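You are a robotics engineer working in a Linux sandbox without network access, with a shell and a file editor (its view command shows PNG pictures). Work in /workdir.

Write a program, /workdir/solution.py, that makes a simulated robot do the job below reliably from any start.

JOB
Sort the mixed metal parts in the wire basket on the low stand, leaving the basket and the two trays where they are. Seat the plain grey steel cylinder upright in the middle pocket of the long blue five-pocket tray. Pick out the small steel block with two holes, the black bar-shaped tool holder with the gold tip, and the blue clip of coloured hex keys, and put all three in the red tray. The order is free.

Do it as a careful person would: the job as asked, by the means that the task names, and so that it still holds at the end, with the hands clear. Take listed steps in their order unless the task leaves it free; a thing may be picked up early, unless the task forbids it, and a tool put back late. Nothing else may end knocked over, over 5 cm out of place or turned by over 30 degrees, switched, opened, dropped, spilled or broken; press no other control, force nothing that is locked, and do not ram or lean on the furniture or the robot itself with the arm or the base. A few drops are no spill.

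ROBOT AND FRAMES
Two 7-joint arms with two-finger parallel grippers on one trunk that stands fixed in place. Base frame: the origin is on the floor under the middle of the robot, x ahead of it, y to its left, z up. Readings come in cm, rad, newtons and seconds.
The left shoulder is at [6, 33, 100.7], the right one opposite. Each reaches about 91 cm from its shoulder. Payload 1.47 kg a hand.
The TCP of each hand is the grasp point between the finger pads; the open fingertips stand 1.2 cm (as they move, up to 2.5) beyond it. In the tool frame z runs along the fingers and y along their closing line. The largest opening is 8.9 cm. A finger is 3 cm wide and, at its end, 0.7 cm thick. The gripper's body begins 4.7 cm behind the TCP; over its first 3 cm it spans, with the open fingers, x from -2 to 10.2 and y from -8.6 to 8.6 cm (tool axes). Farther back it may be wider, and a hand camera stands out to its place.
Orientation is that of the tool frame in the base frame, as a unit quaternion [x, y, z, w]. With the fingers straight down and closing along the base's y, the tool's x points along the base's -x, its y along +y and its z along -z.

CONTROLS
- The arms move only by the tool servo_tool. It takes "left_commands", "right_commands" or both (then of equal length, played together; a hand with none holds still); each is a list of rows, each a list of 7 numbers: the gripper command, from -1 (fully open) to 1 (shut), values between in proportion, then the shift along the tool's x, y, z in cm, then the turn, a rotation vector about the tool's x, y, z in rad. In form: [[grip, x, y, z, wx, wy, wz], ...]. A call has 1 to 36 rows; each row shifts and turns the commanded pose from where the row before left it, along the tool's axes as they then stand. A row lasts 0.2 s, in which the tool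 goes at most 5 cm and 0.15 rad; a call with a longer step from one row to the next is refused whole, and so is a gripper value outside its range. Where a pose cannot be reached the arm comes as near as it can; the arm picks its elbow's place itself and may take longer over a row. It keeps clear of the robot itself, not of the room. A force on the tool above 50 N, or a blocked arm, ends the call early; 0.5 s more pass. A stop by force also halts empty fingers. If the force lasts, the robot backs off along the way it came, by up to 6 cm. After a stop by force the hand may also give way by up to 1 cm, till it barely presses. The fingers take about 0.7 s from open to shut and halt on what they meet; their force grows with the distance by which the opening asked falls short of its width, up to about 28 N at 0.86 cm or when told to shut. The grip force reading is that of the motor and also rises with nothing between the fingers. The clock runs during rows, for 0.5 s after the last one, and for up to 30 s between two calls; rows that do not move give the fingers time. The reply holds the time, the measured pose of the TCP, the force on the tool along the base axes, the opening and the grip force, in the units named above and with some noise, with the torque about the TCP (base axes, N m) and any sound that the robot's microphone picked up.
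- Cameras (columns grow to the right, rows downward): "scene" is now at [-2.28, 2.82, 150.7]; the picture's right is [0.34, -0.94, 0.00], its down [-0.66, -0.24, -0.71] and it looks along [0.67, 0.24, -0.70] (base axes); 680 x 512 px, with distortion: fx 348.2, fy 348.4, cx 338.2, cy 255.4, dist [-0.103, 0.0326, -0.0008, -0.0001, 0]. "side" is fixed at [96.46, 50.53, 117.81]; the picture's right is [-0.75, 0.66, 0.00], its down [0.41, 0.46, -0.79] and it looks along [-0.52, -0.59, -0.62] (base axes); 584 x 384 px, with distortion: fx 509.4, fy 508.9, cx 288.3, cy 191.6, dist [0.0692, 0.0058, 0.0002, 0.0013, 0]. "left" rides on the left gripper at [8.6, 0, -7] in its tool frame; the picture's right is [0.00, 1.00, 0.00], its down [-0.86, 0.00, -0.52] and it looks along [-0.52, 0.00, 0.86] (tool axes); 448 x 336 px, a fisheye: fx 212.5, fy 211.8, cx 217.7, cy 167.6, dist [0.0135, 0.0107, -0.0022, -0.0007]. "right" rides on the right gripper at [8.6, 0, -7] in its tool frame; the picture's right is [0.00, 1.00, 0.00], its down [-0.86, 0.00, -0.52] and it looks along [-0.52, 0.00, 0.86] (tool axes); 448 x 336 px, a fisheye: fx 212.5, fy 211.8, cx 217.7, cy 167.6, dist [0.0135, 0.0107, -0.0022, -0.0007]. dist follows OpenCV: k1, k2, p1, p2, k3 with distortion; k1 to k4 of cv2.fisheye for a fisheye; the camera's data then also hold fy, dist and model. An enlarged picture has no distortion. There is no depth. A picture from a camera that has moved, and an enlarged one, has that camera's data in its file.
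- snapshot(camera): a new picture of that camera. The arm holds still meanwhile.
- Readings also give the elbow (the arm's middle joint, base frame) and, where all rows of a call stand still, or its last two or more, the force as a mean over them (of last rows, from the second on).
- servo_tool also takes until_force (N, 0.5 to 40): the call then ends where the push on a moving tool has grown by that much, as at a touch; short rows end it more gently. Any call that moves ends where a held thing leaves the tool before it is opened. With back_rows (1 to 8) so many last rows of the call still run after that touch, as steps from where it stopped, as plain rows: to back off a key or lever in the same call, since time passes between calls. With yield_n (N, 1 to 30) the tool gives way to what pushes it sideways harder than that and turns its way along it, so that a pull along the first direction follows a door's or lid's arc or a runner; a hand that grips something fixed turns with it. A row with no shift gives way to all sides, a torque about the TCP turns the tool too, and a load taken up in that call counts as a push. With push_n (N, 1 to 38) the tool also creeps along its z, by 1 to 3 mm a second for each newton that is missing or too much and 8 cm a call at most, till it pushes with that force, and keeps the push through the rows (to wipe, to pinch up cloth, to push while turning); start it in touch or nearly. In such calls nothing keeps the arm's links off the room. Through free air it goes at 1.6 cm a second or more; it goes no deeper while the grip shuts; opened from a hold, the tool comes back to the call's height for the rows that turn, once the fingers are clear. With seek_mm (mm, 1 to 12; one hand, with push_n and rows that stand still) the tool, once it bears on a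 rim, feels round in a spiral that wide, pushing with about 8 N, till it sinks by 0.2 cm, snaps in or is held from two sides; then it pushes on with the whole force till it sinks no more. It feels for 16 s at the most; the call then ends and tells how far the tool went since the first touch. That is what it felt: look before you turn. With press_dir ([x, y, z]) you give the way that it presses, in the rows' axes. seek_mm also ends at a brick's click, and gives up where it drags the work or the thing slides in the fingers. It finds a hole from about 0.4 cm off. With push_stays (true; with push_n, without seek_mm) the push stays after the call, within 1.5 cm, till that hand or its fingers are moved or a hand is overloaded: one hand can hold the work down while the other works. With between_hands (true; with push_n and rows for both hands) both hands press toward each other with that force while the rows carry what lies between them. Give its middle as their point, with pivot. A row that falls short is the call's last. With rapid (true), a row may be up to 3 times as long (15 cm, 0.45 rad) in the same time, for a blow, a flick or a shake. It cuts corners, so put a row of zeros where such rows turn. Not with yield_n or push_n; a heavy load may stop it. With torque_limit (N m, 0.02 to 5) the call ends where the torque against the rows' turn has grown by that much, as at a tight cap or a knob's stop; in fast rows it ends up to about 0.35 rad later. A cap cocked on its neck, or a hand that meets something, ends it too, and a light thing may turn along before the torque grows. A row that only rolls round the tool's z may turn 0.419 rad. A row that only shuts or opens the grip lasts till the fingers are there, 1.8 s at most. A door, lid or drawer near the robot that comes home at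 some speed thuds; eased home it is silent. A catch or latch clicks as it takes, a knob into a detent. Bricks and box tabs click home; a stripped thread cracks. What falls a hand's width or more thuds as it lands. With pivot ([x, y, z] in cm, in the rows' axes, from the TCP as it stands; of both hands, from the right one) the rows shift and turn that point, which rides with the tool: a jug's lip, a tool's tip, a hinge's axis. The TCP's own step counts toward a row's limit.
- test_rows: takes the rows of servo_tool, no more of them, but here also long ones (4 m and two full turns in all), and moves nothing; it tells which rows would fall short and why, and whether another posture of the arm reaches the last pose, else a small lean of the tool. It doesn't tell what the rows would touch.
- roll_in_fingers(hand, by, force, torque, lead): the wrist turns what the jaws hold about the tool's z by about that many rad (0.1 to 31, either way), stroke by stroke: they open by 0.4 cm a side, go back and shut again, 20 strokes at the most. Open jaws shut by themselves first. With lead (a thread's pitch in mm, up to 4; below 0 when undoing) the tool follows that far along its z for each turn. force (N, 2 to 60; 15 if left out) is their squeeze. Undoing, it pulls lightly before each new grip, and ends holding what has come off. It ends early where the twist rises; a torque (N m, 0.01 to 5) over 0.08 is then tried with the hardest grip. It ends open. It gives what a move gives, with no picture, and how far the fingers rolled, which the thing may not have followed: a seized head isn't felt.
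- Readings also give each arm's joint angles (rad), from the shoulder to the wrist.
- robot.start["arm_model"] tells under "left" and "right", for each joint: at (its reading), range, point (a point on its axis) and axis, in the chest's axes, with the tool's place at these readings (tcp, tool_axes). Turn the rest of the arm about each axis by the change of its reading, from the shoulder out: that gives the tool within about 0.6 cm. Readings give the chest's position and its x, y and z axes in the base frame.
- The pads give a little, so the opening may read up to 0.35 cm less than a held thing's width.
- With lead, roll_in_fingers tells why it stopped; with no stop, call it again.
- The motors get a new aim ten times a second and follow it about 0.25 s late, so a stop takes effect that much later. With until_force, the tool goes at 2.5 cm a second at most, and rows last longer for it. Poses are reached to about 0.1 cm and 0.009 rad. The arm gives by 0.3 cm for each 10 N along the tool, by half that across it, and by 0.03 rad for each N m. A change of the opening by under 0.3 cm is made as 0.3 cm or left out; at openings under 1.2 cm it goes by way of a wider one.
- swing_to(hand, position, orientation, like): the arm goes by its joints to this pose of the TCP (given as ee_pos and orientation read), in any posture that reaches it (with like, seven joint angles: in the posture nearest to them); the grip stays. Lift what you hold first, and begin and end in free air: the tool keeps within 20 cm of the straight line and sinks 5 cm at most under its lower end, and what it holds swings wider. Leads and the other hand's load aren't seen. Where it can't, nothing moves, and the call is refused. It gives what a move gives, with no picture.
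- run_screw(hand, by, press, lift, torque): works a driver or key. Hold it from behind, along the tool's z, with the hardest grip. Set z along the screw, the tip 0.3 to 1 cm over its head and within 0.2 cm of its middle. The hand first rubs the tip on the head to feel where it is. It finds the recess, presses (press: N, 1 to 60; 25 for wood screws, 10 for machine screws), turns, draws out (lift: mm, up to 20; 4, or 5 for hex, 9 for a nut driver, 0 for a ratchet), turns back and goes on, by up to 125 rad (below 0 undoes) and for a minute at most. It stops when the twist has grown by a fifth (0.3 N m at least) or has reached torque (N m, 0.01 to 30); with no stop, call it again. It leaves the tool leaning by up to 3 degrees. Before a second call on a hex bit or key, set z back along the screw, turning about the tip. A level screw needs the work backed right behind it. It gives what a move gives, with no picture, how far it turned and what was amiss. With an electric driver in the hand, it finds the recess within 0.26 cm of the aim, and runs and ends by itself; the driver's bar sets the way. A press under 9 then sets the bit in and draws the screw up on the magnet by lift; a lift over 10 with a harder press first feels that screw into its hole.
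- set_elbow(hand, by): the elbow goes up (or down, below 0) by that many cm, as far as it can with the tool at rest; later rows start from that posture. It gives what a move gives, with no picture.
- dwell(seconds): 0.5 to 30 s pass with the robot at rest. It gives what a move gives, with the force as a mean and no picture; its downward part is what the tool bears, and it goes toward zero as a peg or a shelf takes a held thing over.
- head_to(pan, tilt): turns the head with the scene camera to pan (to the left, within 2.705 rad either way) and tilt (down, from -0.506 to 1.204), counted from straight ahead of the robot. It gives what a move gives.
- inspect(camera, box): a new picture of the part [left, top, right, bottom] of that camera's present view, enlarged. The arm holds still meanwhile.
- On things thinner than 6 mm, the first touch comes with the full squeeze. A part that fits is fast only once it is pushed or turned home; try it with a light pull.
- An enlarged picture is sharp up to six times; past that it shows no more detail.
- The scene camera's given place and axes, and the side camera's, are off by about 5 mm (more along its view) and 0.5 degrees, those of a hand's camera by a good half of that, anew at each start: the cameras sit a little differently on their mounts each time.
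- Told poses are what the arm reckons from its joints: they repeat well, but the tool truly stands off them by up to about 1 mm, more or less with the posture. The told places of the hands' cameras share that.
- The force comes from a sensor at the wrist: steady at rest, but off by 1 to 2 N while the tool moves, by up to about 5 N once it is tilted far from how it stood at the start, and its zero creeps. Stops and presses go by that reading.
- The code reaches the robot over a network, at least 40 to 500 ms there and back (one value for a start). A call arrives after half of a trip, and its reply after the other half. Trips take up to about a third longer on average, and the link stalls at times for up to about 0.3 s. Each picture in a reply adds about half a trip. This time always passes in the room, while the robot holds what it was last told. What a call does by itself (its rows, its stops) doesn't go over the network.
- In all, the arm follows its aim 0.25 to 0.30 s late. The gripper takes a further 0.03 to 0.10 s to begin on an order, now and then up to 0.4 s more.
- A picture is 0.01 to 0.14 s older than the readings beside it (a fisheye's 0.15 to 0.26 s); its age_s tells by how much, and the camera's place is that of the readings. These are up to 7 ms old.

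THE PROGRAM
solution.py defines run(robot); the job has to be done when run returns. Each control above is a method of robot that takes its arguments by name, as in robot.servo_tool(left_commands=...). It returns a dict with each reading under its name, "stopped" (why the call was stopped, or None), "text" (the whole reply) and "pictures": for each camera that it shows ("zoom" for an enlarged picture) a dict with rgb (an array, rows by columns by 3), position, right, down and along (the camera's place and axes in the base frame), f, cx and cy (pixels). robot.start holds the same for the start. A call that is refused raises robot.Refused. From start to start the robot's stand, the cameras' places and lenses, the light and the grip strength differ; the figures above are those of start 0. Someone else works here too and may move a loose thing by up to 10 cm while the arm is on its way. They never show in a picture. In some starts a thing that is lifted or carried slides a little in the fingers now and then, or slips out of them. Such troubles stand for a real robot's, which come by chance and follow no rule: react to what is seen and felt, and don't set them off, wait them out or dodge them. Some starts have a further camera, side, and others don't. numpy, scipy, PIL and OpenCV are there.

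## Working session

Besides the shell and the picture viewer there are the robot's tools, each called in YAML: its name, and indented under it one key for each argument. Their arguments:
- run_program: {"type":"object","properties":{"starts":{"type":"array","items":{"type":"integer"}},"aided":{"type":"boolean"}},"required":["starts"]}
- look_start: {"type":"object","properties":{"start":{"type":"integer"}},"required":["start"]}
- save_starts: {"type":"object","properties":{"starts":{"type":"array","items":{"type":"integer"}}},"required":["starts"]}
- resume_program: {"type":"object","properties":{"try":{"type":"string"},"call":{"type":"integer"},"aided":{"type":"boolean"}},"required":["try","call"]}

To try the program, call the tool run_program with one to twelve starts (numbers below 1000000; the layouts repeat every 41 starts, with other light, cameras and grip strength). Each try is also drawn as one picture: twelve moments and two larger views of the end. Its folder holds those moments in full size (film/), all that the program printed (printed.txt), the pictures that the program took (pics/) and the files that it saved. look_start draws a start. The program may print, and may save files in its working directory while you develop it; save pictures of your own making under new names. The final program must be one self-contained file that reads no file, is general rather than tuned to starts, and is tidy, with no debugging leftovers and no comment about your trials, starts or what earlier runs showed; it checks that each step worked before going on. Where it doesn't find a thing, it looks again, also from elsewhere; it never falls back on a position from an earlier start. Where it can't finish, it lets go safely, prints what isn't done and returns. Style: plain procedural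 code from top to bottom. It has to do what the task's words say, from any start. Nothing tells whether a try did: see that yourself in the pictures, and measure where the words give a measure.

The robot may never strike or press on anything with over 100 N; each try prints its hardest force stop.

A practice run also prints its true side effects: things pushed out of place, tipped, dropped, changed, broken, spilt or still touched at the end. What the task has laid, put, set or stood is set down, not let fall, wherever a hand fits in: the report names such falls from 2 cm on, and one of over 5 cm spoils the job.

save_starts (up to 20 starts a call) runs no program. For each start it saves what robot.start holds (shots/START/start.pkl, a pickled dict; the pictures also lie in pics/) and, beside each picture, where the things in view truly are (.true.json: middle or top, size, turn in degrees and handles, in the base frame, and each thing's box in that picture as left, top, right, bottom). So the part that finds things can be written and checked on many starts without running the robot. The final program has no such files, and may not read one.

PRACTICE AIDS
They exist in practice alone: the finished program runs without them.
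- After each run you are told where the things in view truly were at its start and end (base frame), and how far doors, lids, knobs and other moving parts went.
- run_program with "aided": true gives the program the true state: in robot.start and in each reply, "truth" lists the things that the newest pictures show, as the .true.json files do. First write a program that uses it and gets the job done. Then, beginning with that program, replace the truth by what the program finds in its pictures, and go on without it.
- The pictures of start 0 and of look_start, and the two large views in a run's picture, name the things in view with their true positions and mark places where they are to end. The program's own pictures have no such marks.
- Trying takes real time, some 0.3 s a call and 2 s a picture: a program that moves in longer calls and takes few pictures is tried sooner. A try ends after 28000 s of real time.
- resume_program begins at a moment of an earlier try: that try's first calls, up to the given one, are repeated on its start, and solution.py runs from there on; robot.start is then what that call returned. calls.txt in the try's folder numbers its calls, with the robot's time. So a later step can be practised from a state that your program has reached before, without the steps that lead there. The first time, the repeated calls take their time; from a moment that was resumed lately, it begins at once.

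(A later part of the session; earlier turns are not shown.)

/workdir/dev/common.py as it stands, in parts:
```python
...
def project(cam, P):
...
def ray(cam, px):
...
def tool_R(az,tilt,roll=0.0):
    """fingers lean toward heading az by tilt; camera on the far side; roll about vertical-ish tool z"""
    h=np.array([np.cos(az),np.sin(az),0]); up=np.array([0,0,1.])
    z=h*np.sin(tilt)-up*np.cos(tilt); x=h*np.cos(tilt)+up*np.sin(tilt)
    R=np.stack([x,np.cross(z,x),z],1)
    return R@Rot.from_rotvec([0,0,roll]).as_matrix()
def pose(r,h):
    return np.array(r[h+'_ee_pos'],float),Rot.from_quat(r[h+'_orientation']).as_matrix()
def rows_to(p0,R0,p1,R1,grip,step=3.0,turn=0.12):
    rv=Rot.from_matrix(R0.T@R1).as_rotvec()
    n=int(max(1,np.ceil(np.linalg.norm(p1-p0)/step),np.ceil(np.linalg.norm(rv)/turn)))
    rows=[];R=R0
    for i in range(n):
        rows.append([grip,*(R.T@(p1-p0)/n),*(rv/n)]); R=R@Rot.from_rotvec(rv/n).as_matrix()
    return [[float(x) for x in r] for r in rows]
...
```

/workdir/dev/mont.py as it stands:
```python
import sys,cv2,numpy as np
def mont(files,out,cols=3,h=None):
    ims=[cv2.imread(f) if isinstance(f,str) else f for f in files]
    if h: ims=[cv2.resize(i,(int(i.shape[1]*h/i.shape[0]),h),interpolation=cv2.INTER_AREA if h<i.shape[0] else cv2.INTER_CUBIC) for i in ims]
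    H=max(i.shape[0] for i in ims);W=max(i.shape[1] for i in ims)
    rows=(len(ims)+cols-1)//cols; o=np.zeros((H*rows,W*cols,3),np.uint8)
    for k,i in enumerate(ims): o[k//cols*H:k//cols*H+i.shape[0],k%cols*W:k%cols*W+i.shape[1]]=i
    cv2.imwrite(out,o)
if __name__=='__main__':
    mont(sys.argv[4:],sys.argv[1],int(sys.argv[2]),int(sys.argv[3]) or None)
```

run_program:
  starts: [2]

```text
start 2: the program ran to its end; ended at 27 s after 23 calls; force stops 0; side effects: none; picture: runs/005_start2/film.png
truly, at the start (base frame, cm): steel blank middle [67.7, 20.7, 56.8], turned 135.0 degrees; blue tray third pocket top [75.0, 2.7, 54.2], turned -135.0 degrees; spare chuck jaw middle [63.4, 2.3, 54.7], turned 135.0 degrees; reject tray middle [82.0, -4.2, 55.8], turned -135.0 degrees; turning tool holder middle [62.1, 13.7, 55.0], turned 135.0 degrees; hex key set middle [73.3, 12.3, 55.2], turned 135.0 degrees; bright parts basket middle [74.0, 3.1, 64.1], turned 135.0 degrees; pocket tray middle [75.0, 2.7, 54.6], turned -135.0 degrees; stand mat middle [71.8, 9.9, 52.7], its own corners [[109.8, 5.3, 53.1], [69.7, 44.7, 48.4], [36.8, 11.5, 47.6], [76.1, -27.8, 53.1]], 96% lying open
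truly, at the end (base frame, cm): steel blank middle [67.7, 20.7, 56.8], turned 135.0 degrees; blue tray third pocket top [75.0, 2.7, 54.2], turned -135.0 degrees; spare chuck jaw middle [63.4, 2.3, 54.7], turned 135.0 degrees; reject tray middle [82.0, -4.2, 55.8], turned -135.0 degrees; turning tool holder middle [62.1, 13.7, 55.0], turned 135.0 degrees; hex key set middle [73.3, 12.3, 55.2], turned 135.0 degrees; bright parts basket middle [74.0, 3.1, 64.1], turned 135.0 degrees; pocket tray middle [75.0, 2.7, 54.6], turned -135.0 degrees; stand mat middle [71.8, 9.9, 52.7], its own corners [[109.8, 5.3, 53.1], [69.7, 44.7, 48.4], [36.8, 11.5, 47.6], [76.1, -27.8, 53.1]], 96% lying open
t=1.6 left p=[34.7, 18.08, 91.95] q=[0.0, 1.0, -0.001, 0.001] F=[0.1, -0.4, 0.1] w=8.87 gf=0.1 j=[0.78, -0.469, -0.286, 2.613, -0.154, 0.984, -2.532] stop=None
t=3.1 right p=[59.72, -15.3, 91.97] q=[0.001, 1.0, 0.0, 0.0] F=[-0.1, 0.0, -0.2] w=8.87 gf=0.1 j=[-0.417, 0.522, 0.901, 1.695, -0.443, 1.143, -2.532] stop=None
t=5.4 left p=[39.99, 38.04, 91.92] q=[0.0, 1.0, 0.0, 0.0] F=[0.0, -0.2, 0.0] w=8.87 gf=0.0 j=[0.557, -0.473, -0.665, 2.541, -0.339, 1.009, -3.009] stop=None
t=7.3 right p=[45.05, -20.0, 91.98] q=[0.0, 1.0, 0.001, 0.002] F=[-0.1, -0.1, 0.1] w=8.87 gf=0.1 j=[-0.724, -0.258, 1.004, 2.327, 0.265, 0.97, -3.03] stop=None
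t=12.6 right p=[62.01, 4.93, 78.96] q=[0.666, 0.604, 0.325, -0.293] F=[0.4, 0.1, 0.2] w=8.87 gf=0.0 j=[0.237, 0.789, 0.25, 1.651, 1.251, 0.641, -2.124] stop=None
t=14.5 right p=[61.92, 5.02, 79.07] q=[0.665, 0.603, 0.327, -0.297] F=[0.3, -0.2, 0.3] w=5.6 gf=0.0 j=[0.232, 0.789, 0.255, 1.653, 1.26, 0.642, -2.135] stop=None
t=16.4 right p=[62.01, 4.95, 78.97] q=[0.667, 0.602, 0.326, -0.294] F=[0.3, 0.0, 0.5] w=3.28 gf=0.2 j=[0.234, 0.789, 0.253, 1.653, 1.258, 0.637, -2.129] stop=None
t=18.4 right p=[62.02, 5.05, 78.95] q=[0.667, 0.602, 0.326, -0.294] F=[0.2, -0.1, 0.4] w=0.0 gf=22.5 j=[0.236, 0.791, 0.253, 1.651, 1.258, 0.637, -2.129] stop=None
t=22.4 right p=[62.02, 4.9, 79.03] q=[0.896, -0.043, 0.021, -0.441] F=[0.3, -0.1, 0.3] w=8.87 gf=0.1 j=[0.302, 0.78, 0.159, 1.648, 1.319, 0.693, -0.581] stop=None
t=24.3 right p=[61.95, 5.02, 79.06] q=[0.896, -0.043, 0.022, -0.441] F=[0.5, -0.1, 0.3] w=3.36 gf=0.1 j=[0.304, 0.778, 0.161, 1.649, 1.321, 0.689, -0.583] stop=None
t=26.3 right p=[62.03, 4.98, 79.01] q=[0.898, -0.043, 0.022, -0.437] F=[0.2, -0.2, 0.3] w=0.0 gf=22.8 j=[0.309, 0.78, 0.155, 1.644, 1.312, 0.688, -0.572] stop=None
```

```bash
cd /workdir; cat > dev/grid.py <<'E'
import sys; sys.path.insert(0,'dev')
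from common import *; from mont import mont
log=pickle.load(open('runs/005_start2/log.pkl','rb'))
ims=[];wide=[]
for tag,c,r in log[1:]:
    p,R=pose(r,'right')
    ax=R[:,1] if tag.startswith('0_') else R[:,0]
    w='wide' in tag
    s=14 if w else 26
    A,Z=np.meshgrid(np.arange(-22 if w else -11,22 if w else 11,1/s),np.arange(-42 if w else -17,4,1/s))
    px=project(c,p+A[...,None]*ax+Z[...,None]*R[:,2]).astype(np.float32)
    im=cv2.remap(c['rgb'][:,:,::-1].copy(),px[...,0],px[...,1],cv2.INTER_CUBIC)
    im=(255*(im/255)**0.6).astype(np.uint8)
    st=4 if w else 2
    for a in range(-20,21,st):
        x=int((a-A[0,0])*s); cv2.line(im,(x,0),(x,im.shape[0]),(0,255,255) if a==0 else (255,120,0),1); cv2.putText(im,str(a),(x+2,12),0,.4,(0,0,255))
    for z in range(-40,4,st):
        y=int((z-Z[0,0])*s); cv2.line(im,(0,y),(im.shape[1],y),(0,255,255) if z==0 else (255,120,0),1); cv2.putText(im,str(z),(2,y-2),0,.4,(0,0,255))
    (wide if w else ims).append(im)
mont([ims[i] for i in (0,1,2,4,5,6)],'tmp/a.png',3); mont(wide,'tmp/b.png',2)
E
python3 dev/grid.py
```

```text
(no output)
```

View /workdir/tmp/a.png

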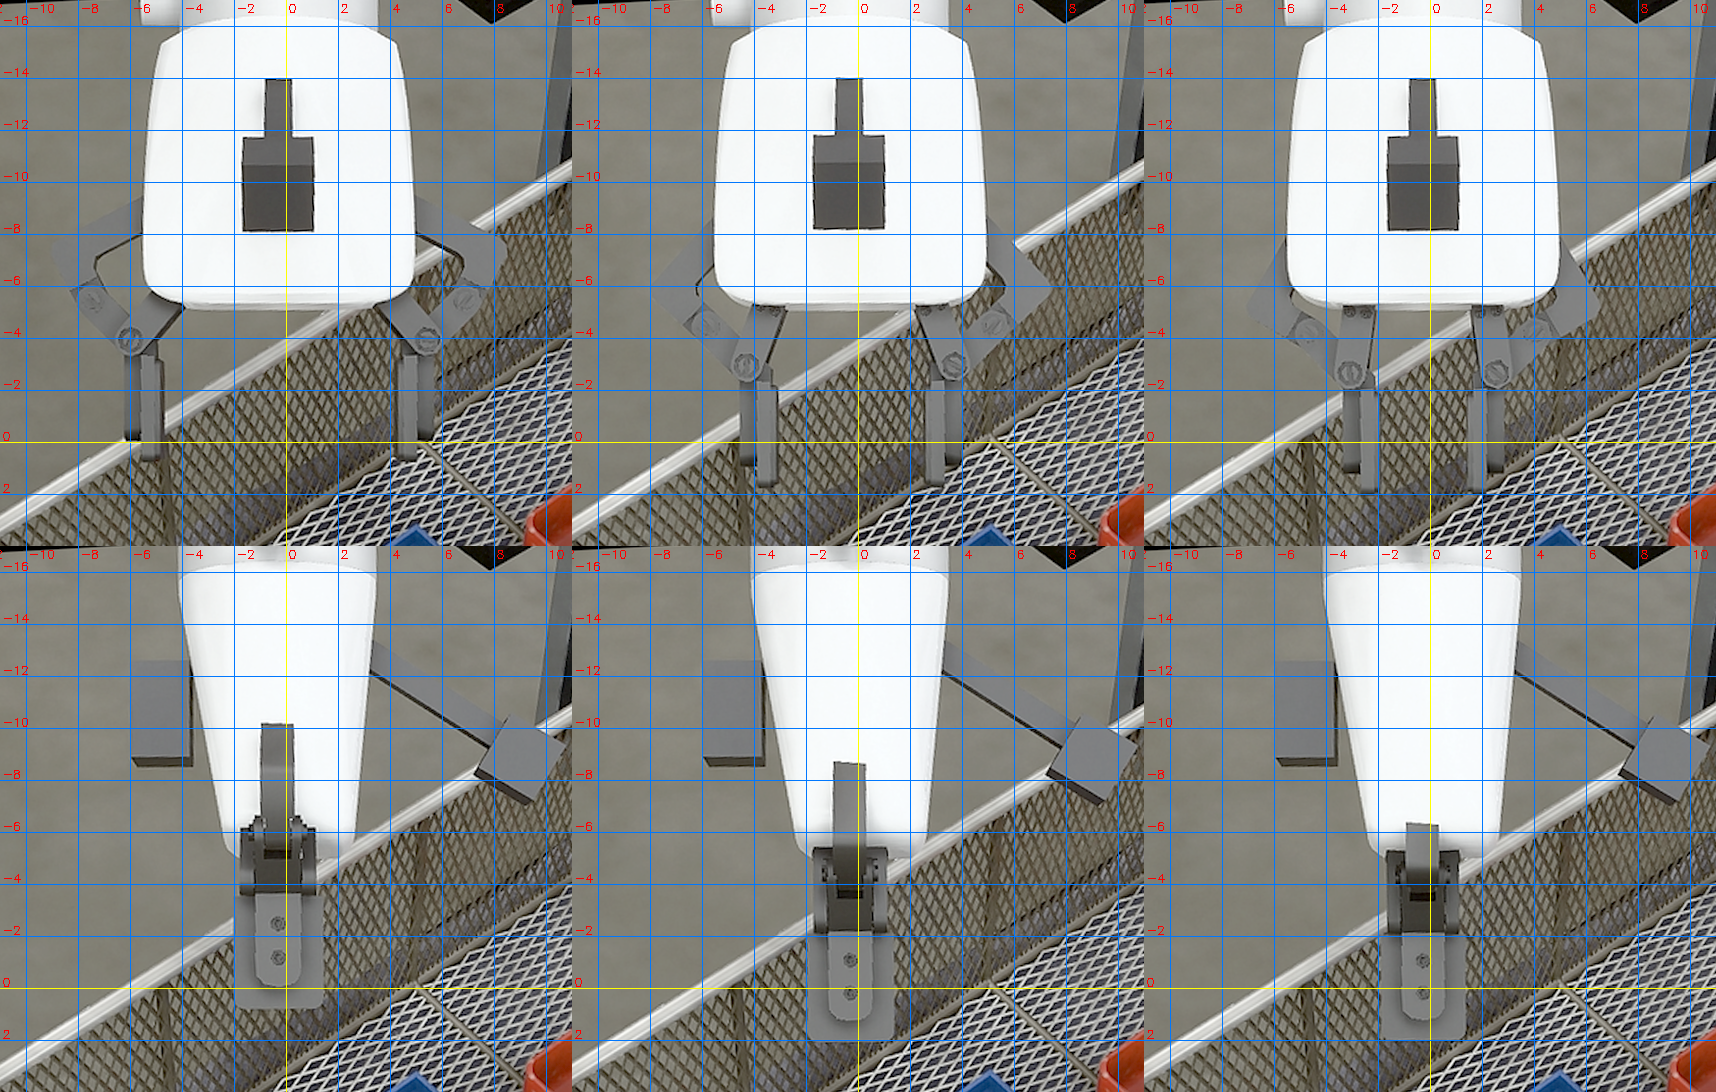

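View /workdir/tmp/b.png

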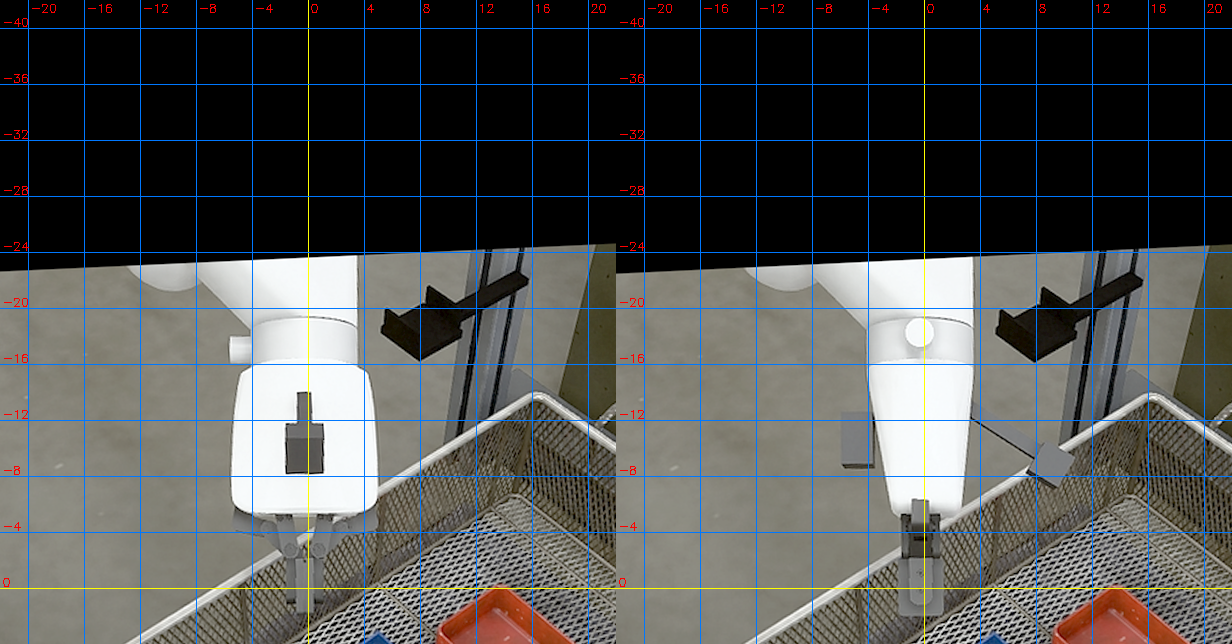

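```bash
cd /workdir
cat > dev/tri.py <<'E'
import sys,json; sys.path.insert(0,'dev')
from common import *; from mont import mont
def load(f):
    c=json.load(open(f+'.json')); c={k:(np.array(v) if isinstance(v,list) else v) for k,v in c.items()}
    c['rgb']=cv2.imread(f+'.png')[:,:,::-1].copy(); return c
def tri(obs):
    A=np.zeros((3,3));b=np.zeros(3)
    for c,px in obs:
        d=ray(c,np.array(px,float)); M=np.eye(3)-np.outer(d,d); A+=M;b+=M@c['position']
    X=np.linalg.solve(A,b)
    return X,[np.round(project(c,X)-px,1) for c,px in obs]
if __name__=='__main__':
    P='runs/004_start2/pics/'
    a=load(P+'008_zoom'); s=load(P+'014_side'); h=load(P+'013_right')
    U=np.array([-1,1,0])/2**.5;V=np.array([1,1,0])/2**.5;C=np.array([74.03,3.07,0])
    def show(n,obs):
        X,e=tri(obs); print(n,X.round(1),'uv',((X-C)@U).round(1),((X-C)@V).round(1),e)
    show('rim -u,-v',[(a,(612,165)),(s,(142,78)),(h,(419,211))])
    show('rim +u,-v',[(a,(246,469)),(s,(396,213)),(h,(49,217))])
    show('rim -u,+v',[(a,(394,35)),(h,(381,-1))])
    show('bracket',[(a,(615,185)),(s,(198,42))])
    show('bracket2',[(a,(668,140)),(s,(148,14))])
    ims=[]
    for c in (a,s,h):
        im=c['rgb'][:,:,::-1].copy(); k=2 if c is not a else 1.3
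        im=cv2.resize(im,None,fx=k,fy=k,interpolation=cv2.INTER_CUBIC)
        for (A,B,Z,col) in ((25.6,17.6,67.8,(0,255,0)),(25.2,17.2,53.8,(0,0,255))):
            pts=np.array([C+U*A*i+V*B*j+[0,0,Z] for i,j in((1,1),(1,-1),(-1,-1),(-1,1),(1,1))])
            pts=np.concatenate([np.linspace(pts[i],pts[i+1],30) for i in range(4)])
            for q in (project(c,pts)+.5)*k-.5: cv2.circle(im,(int(q[0]),int(q[1])),1,col,-1)
        ims.append(im)
    mont(ims,'tmp/a.png',2)
E
python3 dev/tri.py
```

```text
rim -u,-v [ 81.2 -28.5  68.2] uv -27.4 -17.3 [array([0.1, 0.9]), array([0.4, 0.9]), array([1.4, 0.1])]
rim +u,-v [41.8 10.7 68.1] uv 28.2 -17.5 [array([ 6.1, -0.7]), array([-0.5,  3.2]), array([-2.6,  0.9])]
rim -u,+v [142.9  -3.3  40.3] uv -53.2 44.2 [array([-7.5, -0.2]), array([2.5, 2.9])]
bracket [ 69.1 -25.3  77.7] uv -16.5 -23.6 [array([ 1.6, -2.4]), array([1. , 1.4])]
bracket2 [ 76.8 -32.6  78. ] uv -27.2 -23.3 [array([  6.9, -11.5]), array([5.2, 6.6])]
```

View /workdir/tmp/a.png

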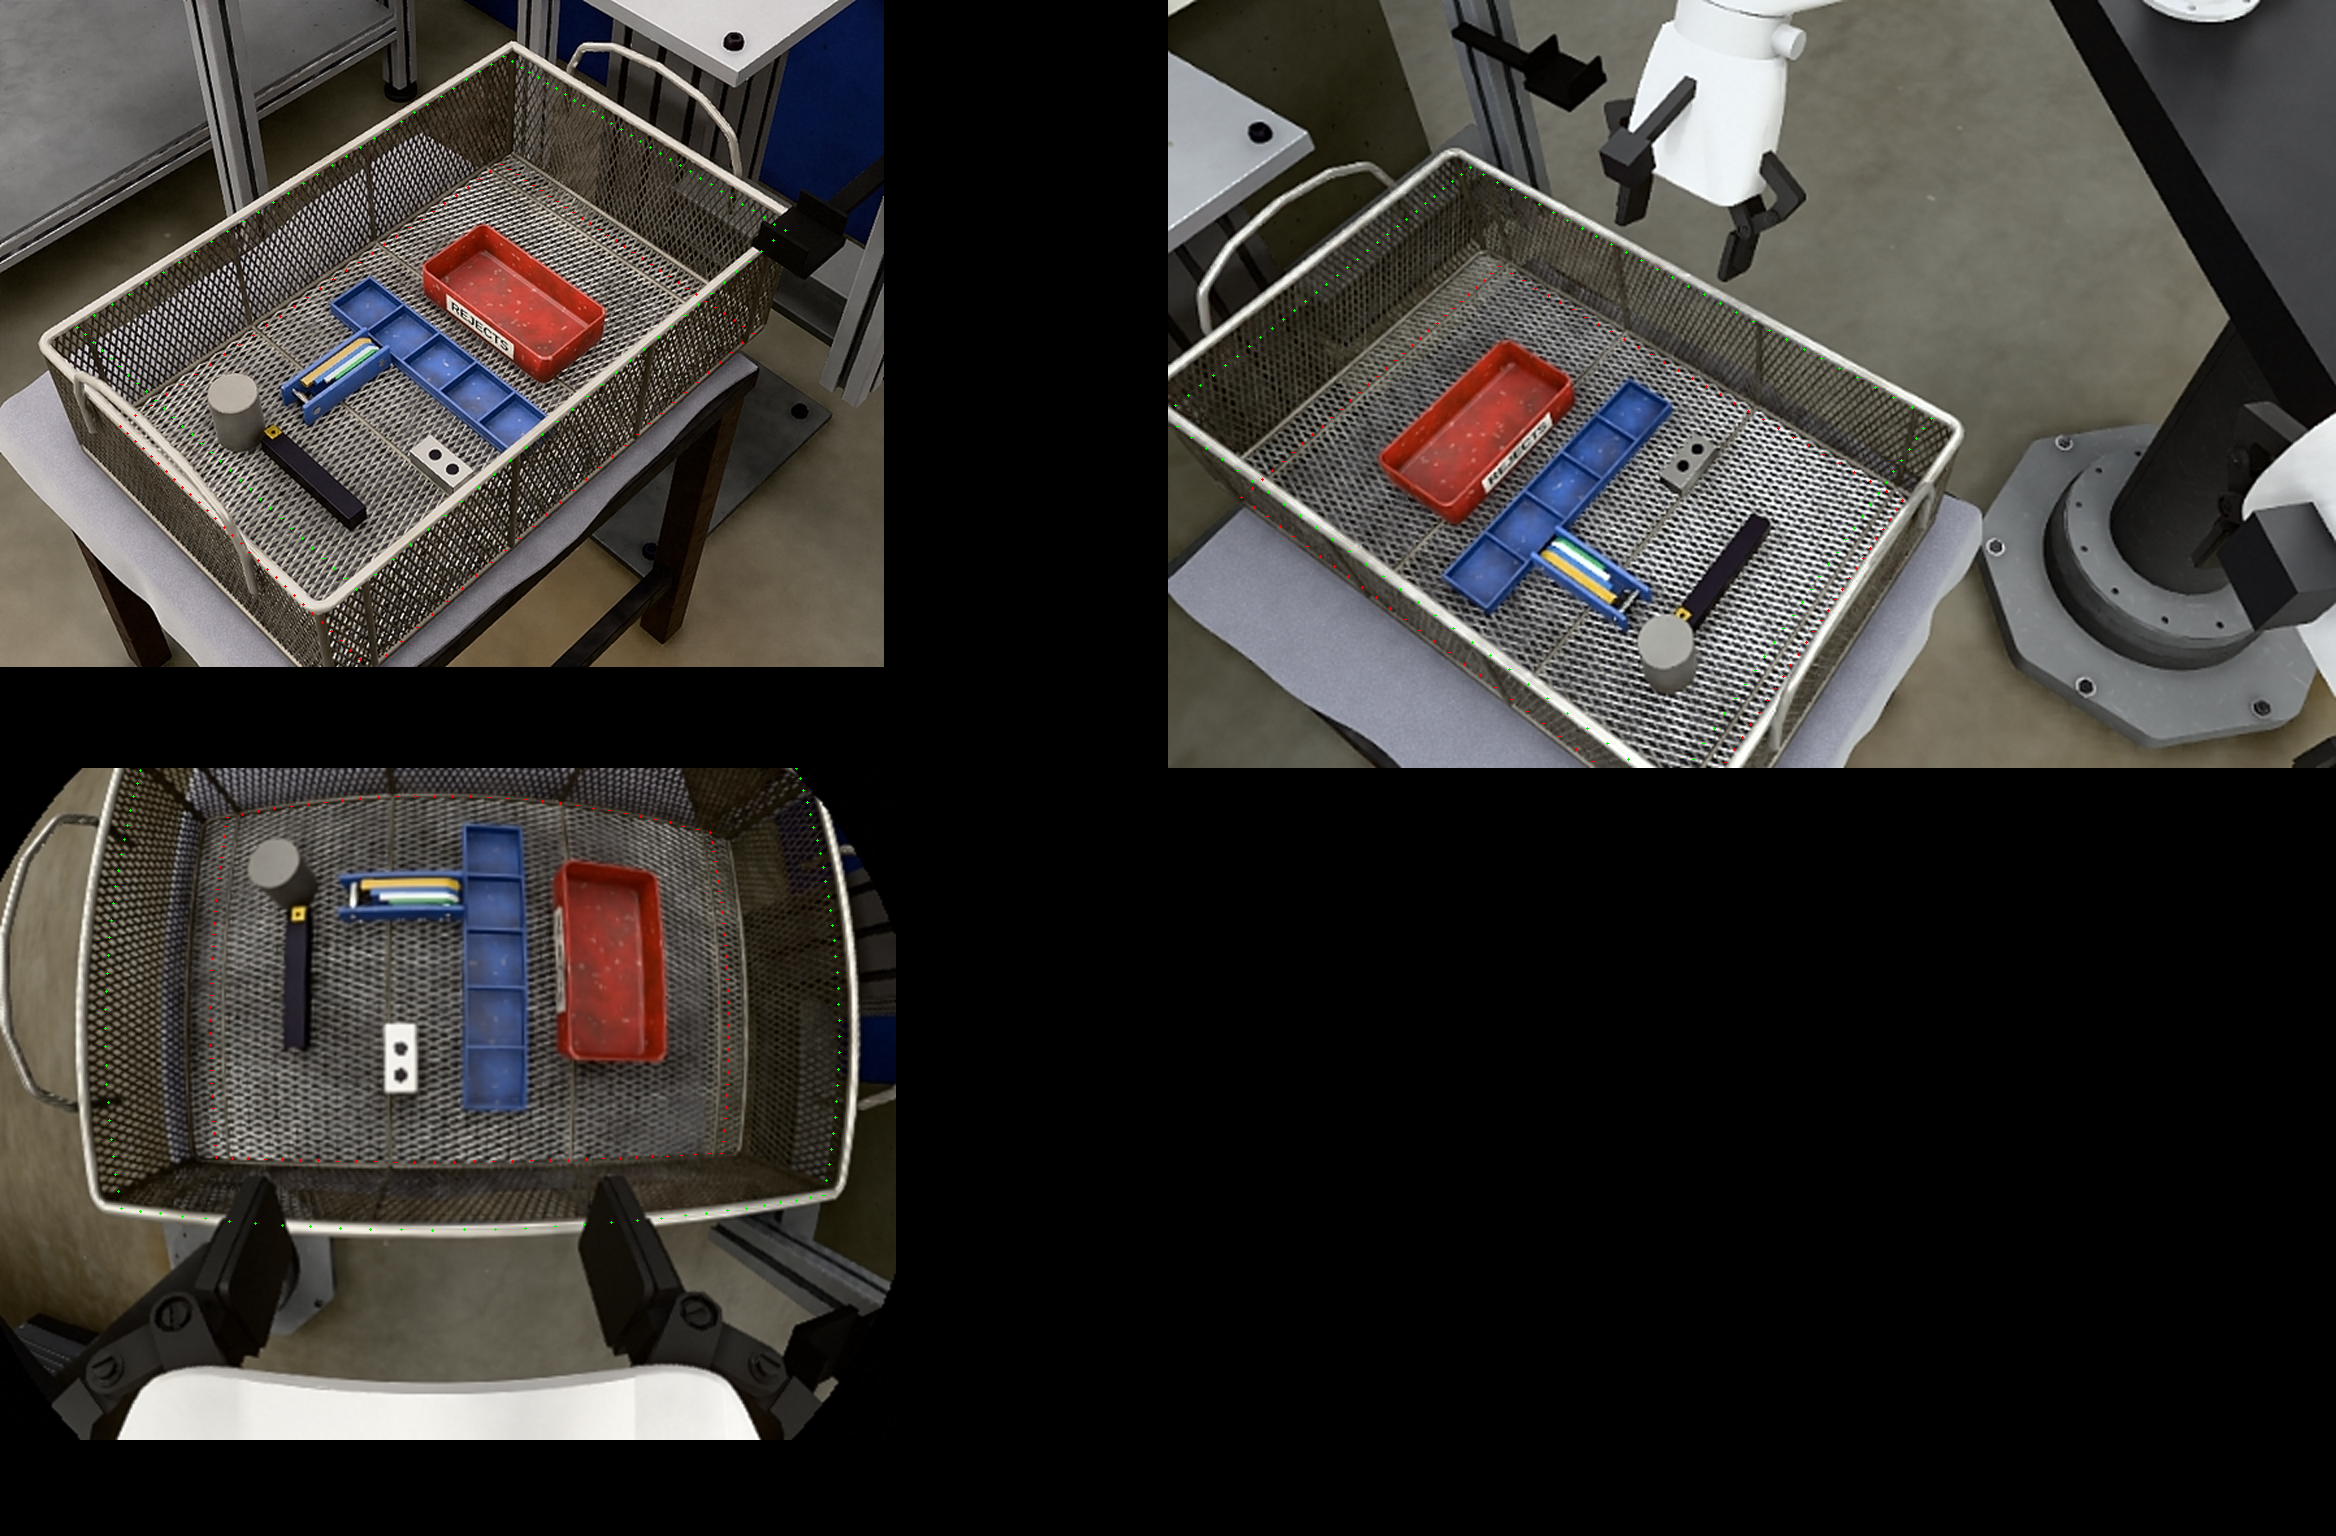

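```bash
cd /workdir
cat > dev/e3.py <<'E'
def run(robot):
    r=robot.start; log=[]
    U=np.array([-1,1,0])/2**.5;V=np.array([1,1,0])/2**.5;C=np.array([66.96,3.07,0])
    def W(u,v,z): return C+U*u+V*v+[0,0,z]
    def G(w): return float(np.clip(1-2*w/8.9,-1,1))
    def go(h,p,R,grip=-1,step=3,still=0,**kw):
        nonlocal r
        p0,R0=pose(r,h); rows=rows_to(p0,R0,np.array(p,float),R,grip,step)+[[grip,0,0,0,0,0,0]]*still
        for i in range(0,len(rows),36):
            r=robot.servo_tool(**{h+'_commands':rows[i:i+36]},**kw)
        p1,_=pose(r,h)
        print('err',(p1-p).round(2),'uvz',round((p1-C)@U,2),round((p1-C)@V,2),p1[2],'F',r[h+'_force'],'T',r[h+'_ft_torque'],'w',r[h+'_width'],r[h+'_gripper_force'],r['stopped'])
    def truth(*names):
        s=robot.snapshot(camera='right')
        for t in s['truth']['things'] if isinstance(s['truth'],dict) else s['truth']:
            if any(n in t['name'] for n in names):
                c=np.array(t['centre']); print('   ',t['name'],round((c-C)@U,2),round((c-C)@V,2),c[2],t['yaw'],t['tilt'],t['foot_top_z'])
        return s
    for h in('left','right'):
        p,R=pose(r,h); go(h,[p[0],p[1],92],R)
    go('left',[40,38,92],pose(r,'left')[1])
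    go('right',[45,-15,92],pose(r,'right')[1])
    az=np.radians(45)
    R=tool_R(az,np.radians(15))
    r=robot.swing_to(hand='right',position=list(W(-5,-5,78)),orientation=list(Rot.from_matrix(R).as_quat()))
    go('right',W(-10.8,-3,66),R,G(2.5),still=3)
    s=truth('reject'); print(r['text'])
    for tilt in (15,28):
        t=np.radians(tilt); R=tool_R(az,t)
        low=2.3*np.cos(t)+1.55*np.sin(t)
        for depth in (0.6,1.5,2.5,3.4):
            print('tilt',tilt,'depth',depth)
            go('right',W(-10.8,-3,57.8-depth+low),R,G(2.5),step=1.5,still=3)
            r=robot.servo_tool(right_commands=[[G(w),0,0,0,0,0,0] for w in np.arange(3,8.9,0.4)]+[[-1,0,0,0,0,0,0]]*3)
            print('    opened to',r['right_width'],r['right_gripper_force'],r['right_force'],r['stopped'])
            truth('reject')
            r=robot.servo_tool(right_commands=[[G(2.5),0,0,0,0,0,0]]*4)
        go('right',W(-10.8,-3,64),R,G(2.5))
    print('floor touch')
    R=tool_R(az,np.radians(28))
    go('right',W(-10.8,-3,58),R,G(2.5)); go('right',W(-10.8,-3,56),R,G(2.5),step=0.2,until_force=2)
    go('right',W(-10.8,-3,64),R,G(2.5))
    go('right',W(12,-3,64),R,G(2.5))
    go('right',W(12,-3,58),R,G(2.5)); go('right',W(12,-3,56),R,G(2.5),step=0.2,until_force=2)
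    go('right',W(12,-3,62),R,G(3.5))
    print('holder')
    go('right',W(15.98,-5.4,62),R,G(3.5))
    go('right',W(15.98,-5.4,57.0),R,G(3.5),step=1.5,still=2); truth('holder')
    go('right',W(15.98,-5.4,57.0),R,1,still=4); truth('holder')
    go('right',W(15.98,-5.4,60.0),R,1,step=1,still=3); truth('holder')
    r=robot.dwell(seconds=10); truth('holder')
    go('right',W(10,-3,63.0),R,1,step=3,still=3); truth('holder')
    go('right',W(15.98,-5.4,60.0),R,1,step=3,still=3); s=truth('holder')
    robot.inspect(camera='right',box=[112,20,336,300])
    go('right',W(15.98,-5.4,56.5),R,1,step=.2,until_force=2); truth('holder')
    r=robot.servo_tool(right_commands=[[G(2.6),0,0,0,0,0,0]]*4); print(r['text']); truth('holder')
    go('right',W(15.98,-5.4,64.0),R,G(2.6))
    print('block')
    R=tool_R(az,np.radians(10))
    go('right',W(6.97,-8.3,64),R,G(4))
    go('right',W(6.97,-8.3,56.8),R,G(4),step=1.5,still=2)
    go('right',W(6.97,-8.3,56.8),R,1,still=4)
    go('right',W(6.97,-8.3,60),R,1,step=1,still=3); truth('jaw')
    go('right',W(6.97,-8.3,56.5),R,1,step=.2,until_force=2); truth('jaw')
    r=robot.servo_tool(right_commands=[[G(3.4),0,0,0,0,0,0]]*4)
    go('right',W(6.97,-5,64),R,G(3.4))
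    print('hex')
    R=tool_R(np.radians(-45),np.radians(0),0)
    go('right',W(7,-3,68),R,G(5))
    P=W(9,5.97,56.6)
    print(robot.test_rows(right_commands=rows_to(*pose(r,'right'),P,R,0,100,10))['text'])
    side=robot.start['pictures']['side']
    R=tool_R(az,np.radians(28))
    go('right',W(-10.8,-5,64),R,G(3.5))
    go('right',W(-10.8,-5,58),R,G(3.5))
    z=robot.snapshot(camera='side'); log.append(('w',z['pictures']['side'],{k:v for k,v in r.items() if k not in('pictures','truth')}))
    go('right',W(-10.8,-3,68),R,G(3.5))
    s=robot.snapshot(camera='right'); x,y=project(s['pictures']['right'],W(-10.8,.5,56))
    robot.inspect(camera='right',box=[int(x-70),max(0,int(y-100)),int(x+70),int(y+100)])
    pickle.dump(log,open('log.pkl','wb'))
E
cat dev/common.py dev/e3.py > solution.py
```

```text
(no output)
```

run_program:
  starts: [0]
  aided: true

```text
start 0: the program ran to its end; ended at 166 s after 84 calls; force stops 0; side effects: none; picture: runs/006_start0/film.png
truly, at the start (base frame, cm): steel blank middle [60.6, 20.7, 56.8], turned 135.0 degrees; blue tray third pocket top [67.9, 2.7, 54.2], turned -135.0 degrees; spare chuck jaw middle [56.4, 2.3, 54.7], turned 135.0 degrees; reject tray middle [75.0, -4.2, 55.8], turned -135.0 degrees; turning tool holder middle [55.0, 13.7, 55.0], turned 135.0 degrees; hex key set middle [66.2, 12.3, 55.2], turned 135.0 degrees; bright parts basket middle [67.0, 3.1, 64.1], turned 135.0 degrees; pocket tray middle [67.9, 2.7, 54.6], turned -135.0 degrees; stand mat middle [64.7, 9.9, 52.7], its own corners [[102.7, 5.3, 53.1], [62.6, 44.7, 48.4], [29.8, 11.5, 47.6], [69.1, -27.8, 53.1]], 96% lying open
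truly, at the end (base frame, cm): steel blank middle [60.3, 22.0, 56.8], turned 136.0 degrees; blue tray third pocket top [68.1, 4.1, 54.2], turned -134.0 degrees; spare chuck jaw middle [57.1, 3.0, 54.7], turned 135.0 degrees; reject tray middle [73.3, -4.3, 55.8], turned -132.0 degrees; turning tool holder middle [55.6, 14.2, 55.0], turned 135.0 degrees; hex key set middle [66.2, 13.6, 55.2], turned 136.0 degrees; bright parts basket middle [67.1, 4.4, 64.1], turned 136.0 degrees; pocket tray middle [68.1, 4.1, 54.6], turned -134.0 degrees; stand mat middle [64.7, 9.9, 52.8], its own corners [[102.7, 5.3, 53.1], [62.2, 44.7, 48.5], [29.7, 11.5, 47.6], [69.1, -27.8, 53.1]], 97% lying open
.0 0 [53.8, 56.1]
time: 139.1
left_ee_pos: [40.0, 37.96, 91.97]
left_orientation: [0.0, 1.0, 0.0, 0.001]
left_force: [-0.5, 0.2, -0.1]
left_mean force: [-0.39, 0.09, -0.11]
left_ft_torque: [-0.02, -0.08, 0.0]
left_width: 8.87
left_gripper_force: 0.2
left_joint angles: [0.522, -0.463, -0.63, 2.543, -0.316, 1.004, -3.025]
left_elbow: [-0.49, 40.3, 128.81]
right_ee_pos: [51.82, 10.63, 57.08]
right_orientation: [0.895, 0.374, 0.224, -0.094]
right_force: [0.2, 0.2, 0.0]
right_mean force: [0.24, 0.23, -0.32]
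right_ft_torque: [-0.02, 0.03, -0.01]
right_width: 2.55
right_gripper_force: 0.1
right_joint angles: [0.681, 1.218, 0.232, 1.616, 0.775, -0.255, -0.888]
right_elbow: [28.0, -13.6, 106.0]
right joints allow a turn about the tool's z of: [5.411, -5.411]
chest position: [-0.01, -0.01, 100.7]
chest axes: [[1.0, 0.0, 0.0], [0.0, 1.0, 0.0], [0.0, 0.0, 1.0]]
head pan, tilt: [0.342, 0.778]
    turning tool holder 15.97 -0.23 55.0 135.0 0 [53.8, 56.1]
err [ 0.07 -0.1   0.  ] uvz 15.86 -5.42 64.0 F [0.2, 0.1, 0.2] T [-0.02, 0.04, -0.01] w 2.55 0.0 None
block
err [-0.08  0.07 -0.05] uvz 7.08 -8.31 63.95 F [0.0, 0.5, -0.1] T [-0.06, 0.01, -0.02] w 3.97 0.1 None
err [ 0.07 -0.01  0.04] uvz 6.92 -8.26 56.84 F [0.2, 0.1, 0.2] T [-0.02, 0.04, -0.01] w 3.97 0.1 None
err [0.07 0.03 0.03] uvz 6.94 -8.23 56.83 F [-0.1, 1.5, 2.1] T [0.02, 0.05, 0.0] w 2.61 28.0 None
err [-0.06 -0.09 -0.16] uvz 6.95 -8.41 59.84 F [0.2, 0.1, -2.0] T [-0.03, 0.03, -0.01] w 2.61 28.1 None
    spare chuck jaw 6.99 -7.23 57.8 135.0 0 [56.8, 58.7]
err [0.08 0.01 0.37] uvz 6.92 -8.24 56.87 F [0.1, 0.3, -1.9] T [-0.06, 0.03, -0.01] w 2.61 27.7 stopped in row 17 (right hand): the force on the tool changed by as much as was asked; the commanded pose now lies on the row's line, as far along as the tool got
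    spare chuck jaw 6.92 -7.02 54.8 135.0 0 [53.9, 55.7]
err [-0.12  0.09 -0.07] uvz 7.11 -5.02 63.93 F [0.1, 0.3, 0.1] T [-0.04, 0.02, -0.02] w 3.36 0.0 None
hex
err [ 0.08 -0.08  0.06] uvz 6.89 -3.0 68.06 F [0.3, 0.3, 0.1] T [-0.05, 0.04, -0.01] w 4.96 0.0 None
right hand would fall short: row 1 (row 1: the arm is stretched; short by 7.1 cm and 0.0 rad; no clear posture reaches the last pose from here)
err [ 0.08 -0.03 -0.04] uvz -10.88 -4.96 63.96 F [0.4, 0.3, 0.0] T [-0.03, 0.05, 0.0] w 3.45 0.1 None
err [-0.07  0.11 -0.01] uvz -10.67 -4.97 57.99 F [0.1, 0.1, 0.0] T [-0.01, 0.02, -0.01] w 3.45 0.1 None
err [0.   0.05 0.  ] uvz -10.77 -2.96 68.0 F [0.2, 0.3, 0.0] T [-0.04, 0.03, -0.01] w 3.45 0.0 None
```

```bash
cd /workdir; grep -v '^left_\|^chest\|^head\|^time\|^right_[eofwgm]\|^right joints' runs/006_start0/printed.txt | cut -c1-190 | sed -n 5,75p
```

```text
err [-0.12  0.06 -0.08] uvz -10.68 -3.04 65.92 F [0.1, 0.0, 0.1] T [0.01, 0.02, 0.0] w 2.49 0.0 None
    reject tray -10.83 0.54 55.8 -135.0 0 [53.8, 57.8]
right_joint angles: [0.602, 1.215, -0.372, 1.175, 0.738, 0.642, -0.848]
tilt 15 depth 0.6
err [-0.02 -0.04 -0.01] uvz -10.82 -3.04 59.81 F [0.2, 0.2, 0.1] T [-0.03, 0.03, 0.0] w 2.49 0.1 None
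    opened to 8.96 0.1 [0.2, 0.0, -0.6] None
    reject tray -10.83 0.12 56.3 -135.0 3 [53.8, 58.9]
tilt 15 depth 1.5
err [ 0.   -0.    0.05] uvz -10.8 -3.0 58.97 F [0.1, 0.2, 0.3] T [-0.02, 0.02, 0.0] w 2.52 0.0 None
    opened to 8.96 0.0 [0.0, 0.1, -0.8] None
    reject tray -10.83 -0.59 56.0 -135.0 1 [53.8, 58.1]
tilt 15 depth 2.5
err [0.61 0.3  1.51] uvz -11.02 -2.35 59.43 F [-0.9, -1.5, 22.5] T [-0.34, -0.33, -0.12] w 2.52 1.3 None
    opened to 8.96 0.1 [0.1, 0.1, -0.9] None
    reject tray -10.83 -0.3 56.5 -132.0 4 [53.8, 59.1]
tilt 15 depth 3.4
err [-0.21  0.14 -0.06] uvz -10.56 -3.05 56.96 F [0.1, 0.1, 22.8] T [-0.18, 0.12, -0.01] w 2.61 2.4 None
    opened to 8.64 0.0 [-1.0, 0.2, 3.2] None
    reject tray -11.32 -0.52 56.0 -132.0 3 [53.8, 58.2]
err [-0.76 -0.43 -2.12] uvz -10.57 -3.84 61.88 F [0.1, 0.0, 0.0] T [0.01, 0.01, -0.01] w 2.49 0.0 None
tilt 28 depth 0.6
err [-0.01 -0.01 -0.02] uvz -10.8 -3.01 59.94 F [0.3, 0.0, -0.1] T [0.01, 0.03, 0.01] w 2.49 0.1 None
    opened to 8.96 0.1 [0.3, 0.1, -0.7] None
    reject tray -10.68 -1.01 56.3 -133.0 3 [53.8, 58.9]
tilt 28 depth 1.5
err [-0.04 -0.01  0.04] uvz -10.78 -3.03 59.1 F [0.1, 0.1, -0.2] T [0.0, 0.01, -0.01] w 2.49 0.0 None
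    opened to 9.05 0.1 [0.2, 0.1, -0.9] None
    reject tray -10.68 -1.72 56.3 -133.0 3 [53.8, 58.8]
tilt 28 depth 2.5
err [-0.06  0.05  0.05] uvz -10.73 -3.01 58.11 F [0.2, 0.2, -0.1] T [-0.02, 0.02, -0.01] w 2.52 0.0 None
    opened to 9.08 0.0 [0.7, 0.0, 2.4] None
    reject tray -10.68 -2.14 55.8 -133.0 0 [53.8, 57.8]
tilt 28 depth 3.4
err [1.03 0.21 2.19] uvz -11.38 -2.12 59.35 F [-2.8, -0.7, 25.1] T [-0.43, -0.44, -0.09] w 2.52 0.3 None
    opened to 3.04 0.1 [0.3, 0.3, -0.1] None
    reject tray -9.69 -0.73 55.8 -132.0 0 [53.8, 57.8]
err [-0.99 -0.23 -2.28] uvz -10.27 -3.86 61.72 F [0.5, 0.1, -0.2] T [0.01, 0.05, 0.01] w 2.52 0.1 None
floor touch
err [ 0.03  0.09 -0.01] uvz -10.76 -2.91 57.99 F [0.1, 0.2, 0.0] T [-0.02, 0.0, -0.01] w 2.52 0.1 None
err [-0.03  0.03  1.17] uvz -10.76 -3.0 57.17 F [0.3, 0.4, 0.5] T [-0.03, 0.02, 0.0] w 2.52 0.1 stopped in row 6 (right hand): the force on the tool changed by as much as was asked; the comm
err [-0.04 -0.06 -0.01] uvz -10.82 -3.07 63.99 F [0.4, 0.1, 0.1] T [-0.01, 0.07, 0.01] w 2.52 0.0 None
err [-0.02 -0.06 -0.02] uvz 11.97 -3.06 63.98 F [0.0, 0.4, 0.2] T [-0.06, 0.03, -0.02] w 2.52 0.1 None
err [-0.1   0.01 -0.04] uvz 12.08 -3.07 57.96 F [0.2, 0.0, 0.3] T [0.0, 0.04, 0.01] w 2.52 0.1 None
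err [ 0.09 -0.02  0.76] uvz 11.92 -2.96 56.76 F [0.3, 0.1, 0.2] T [-0.02, 0.03, 0.0] w 2.52 0.1 stopped in row 8 (right hand): the force on the tool changed by as much as was asked; the comm
err [-0.09  0.01 -0.01] uvz 12.07 -3.06 61.99 F [0.3, 0.0, -0.1] T [0.02, 0.02, 0.0] w 3.51 0.1 None
holder
err [ 0.13 -0.05 -0.02] uvz 15.85 -5.35 61.98 F [0.5, 0.0, -0.4] T [0.02, 0.04, 0.01] w 3.51 0.1 None
err [-0.09  0.18  0.06] uvz 16.17 -5.34 57.06 F [0.3, 0.0, -0.2] T [0.01, 0.03, 0.01] w 3.51 0.0 None
    turning tool holder 16.82 -0.23 55.0 137.0 0 [53.8, 56.1]
err [-0.01  0.03  0.06] uvz 16.01 -5.39 57.06 F [0.7, 2.0, 2.4] T [-0.01, -0.02, 0.0] w 2.0 27.7 None
    turning tool holder 16.04 -0.16 55.0 135.0 0 [53.8, 56.1]
err [-0.   -0.14 -0.04] uvz 15.88 -5.5 59.96 F [0.2, 0.1, -3.8] T [-0.13, 0.15, -0.01] w 2.0 27.9 None
    turning tool holder 15.9 -0.3 57.8 135.0 0 [56.6, 59.0]
    turning tool holder 15.9 -0.3 57.8 135.0 0 [56.6, 59.0]
err [ 0.02  0.01 -0.06] uvz 9.99 -2.98 62.94 F [0.2, 0.1, -3.6] T [-0.13, 0.15, -0.01] w 2.0 27.9 None
    turning tool holder 10.03 2.17 60.8 135.0 0 [59.7, 62.0]
err [0.03 0.01 0.08] uvz 15.97 -5.37 60.08 F [0.3, 0.0, -3.6] T [-0.12, 0.17, 0.0] w 2.0 26.7 None
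    turning tool holder 15.97 -0.23 58.0 135.0 0 [56.8, 59.1]
err [ 0.04 -0.02  0.57] uvz 15.94 -5.39 57.07 F [0.2, 0.3, -3.2] T [-0.15, 0.16, -0.01] w 2.0 28.0 stopped in row 18 (right hand): the force on the tool changed by as much as was asked; the 
    turning tool holder 15.97 -0.23 55.0 135.0 0 [53.8, 56.1]
right_joint angles: [0.681, 1.218, 0.232, 1.616, 0.775, -0.255, -0.888]
    turning tool holder 15.97 -0.23 55.0 135.0 0 [53.8, 56.1]
err [ 0.07 -0.1   0.  ] uvz 15.86 -5.42 64.0 F [0.2, 0.1, 0.2] T [-0.02, 0.04, -0.01] w 2.55 0.0 None
block
err [-0.08  0.07 -0.05] uvz 7.08 -8.31 63.95 F [0.0, 0.5, -0.1] T [-0.06, 0.01, -0.02] w 3.97 0.1 None
err [ 0.07 -0.01  0.04] uvz 6.92 -8.26 56.84 F [0.2, 0.1, 0.2] T [-0.02, 0.04, -0.01] w 3.97 0.1 None
err [0.07 0.03 0.03] uvz 6.94 -8.23 56.83 F [-0.1, 1.5, 2.1] T [0.02, 0.05, 0.0] w 2.61 28.0 None
err [-0.06 -0.09 -0.16] uvz 6.95 -8.41 59.84 F [0.2, 0.1, -2.0] T [-0.03, 0.03, -0.01] w 2.61 28.1 None
    spare chuck jaw 6.99 -7.23 57.8 135.0 0 [56.8, 58.7]
err [0.08 0.01 0.37] uvz 6.92 -8.24 56.87 F [0.1, 0.3, -1.9] T [-0.06, 0.03, -0.01] w 2.61 27.7 stopped in row 17 (right hand): the force on the tool changed by as much as was asked; the com
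    spare chuck jaw 6.92 -7.02 54.8 135.0 0 [53.9, 55.7]
```

```bash
cd /workdir; P=runs/006_start0/pics; ls $P/*zoom.png $P/*side.png; python3 dev/mont.py tmp/a.png 3 448 $P/*zoom.png $(ls $P/*side.png | tail -1)
```

```text
runs/006_start0/pics/000_side.png
runs/006_start0/pics/077_zoom.png
runs/006_start0/pics/100_side.png
runs/006_start0/pics/103_zoom.png
```

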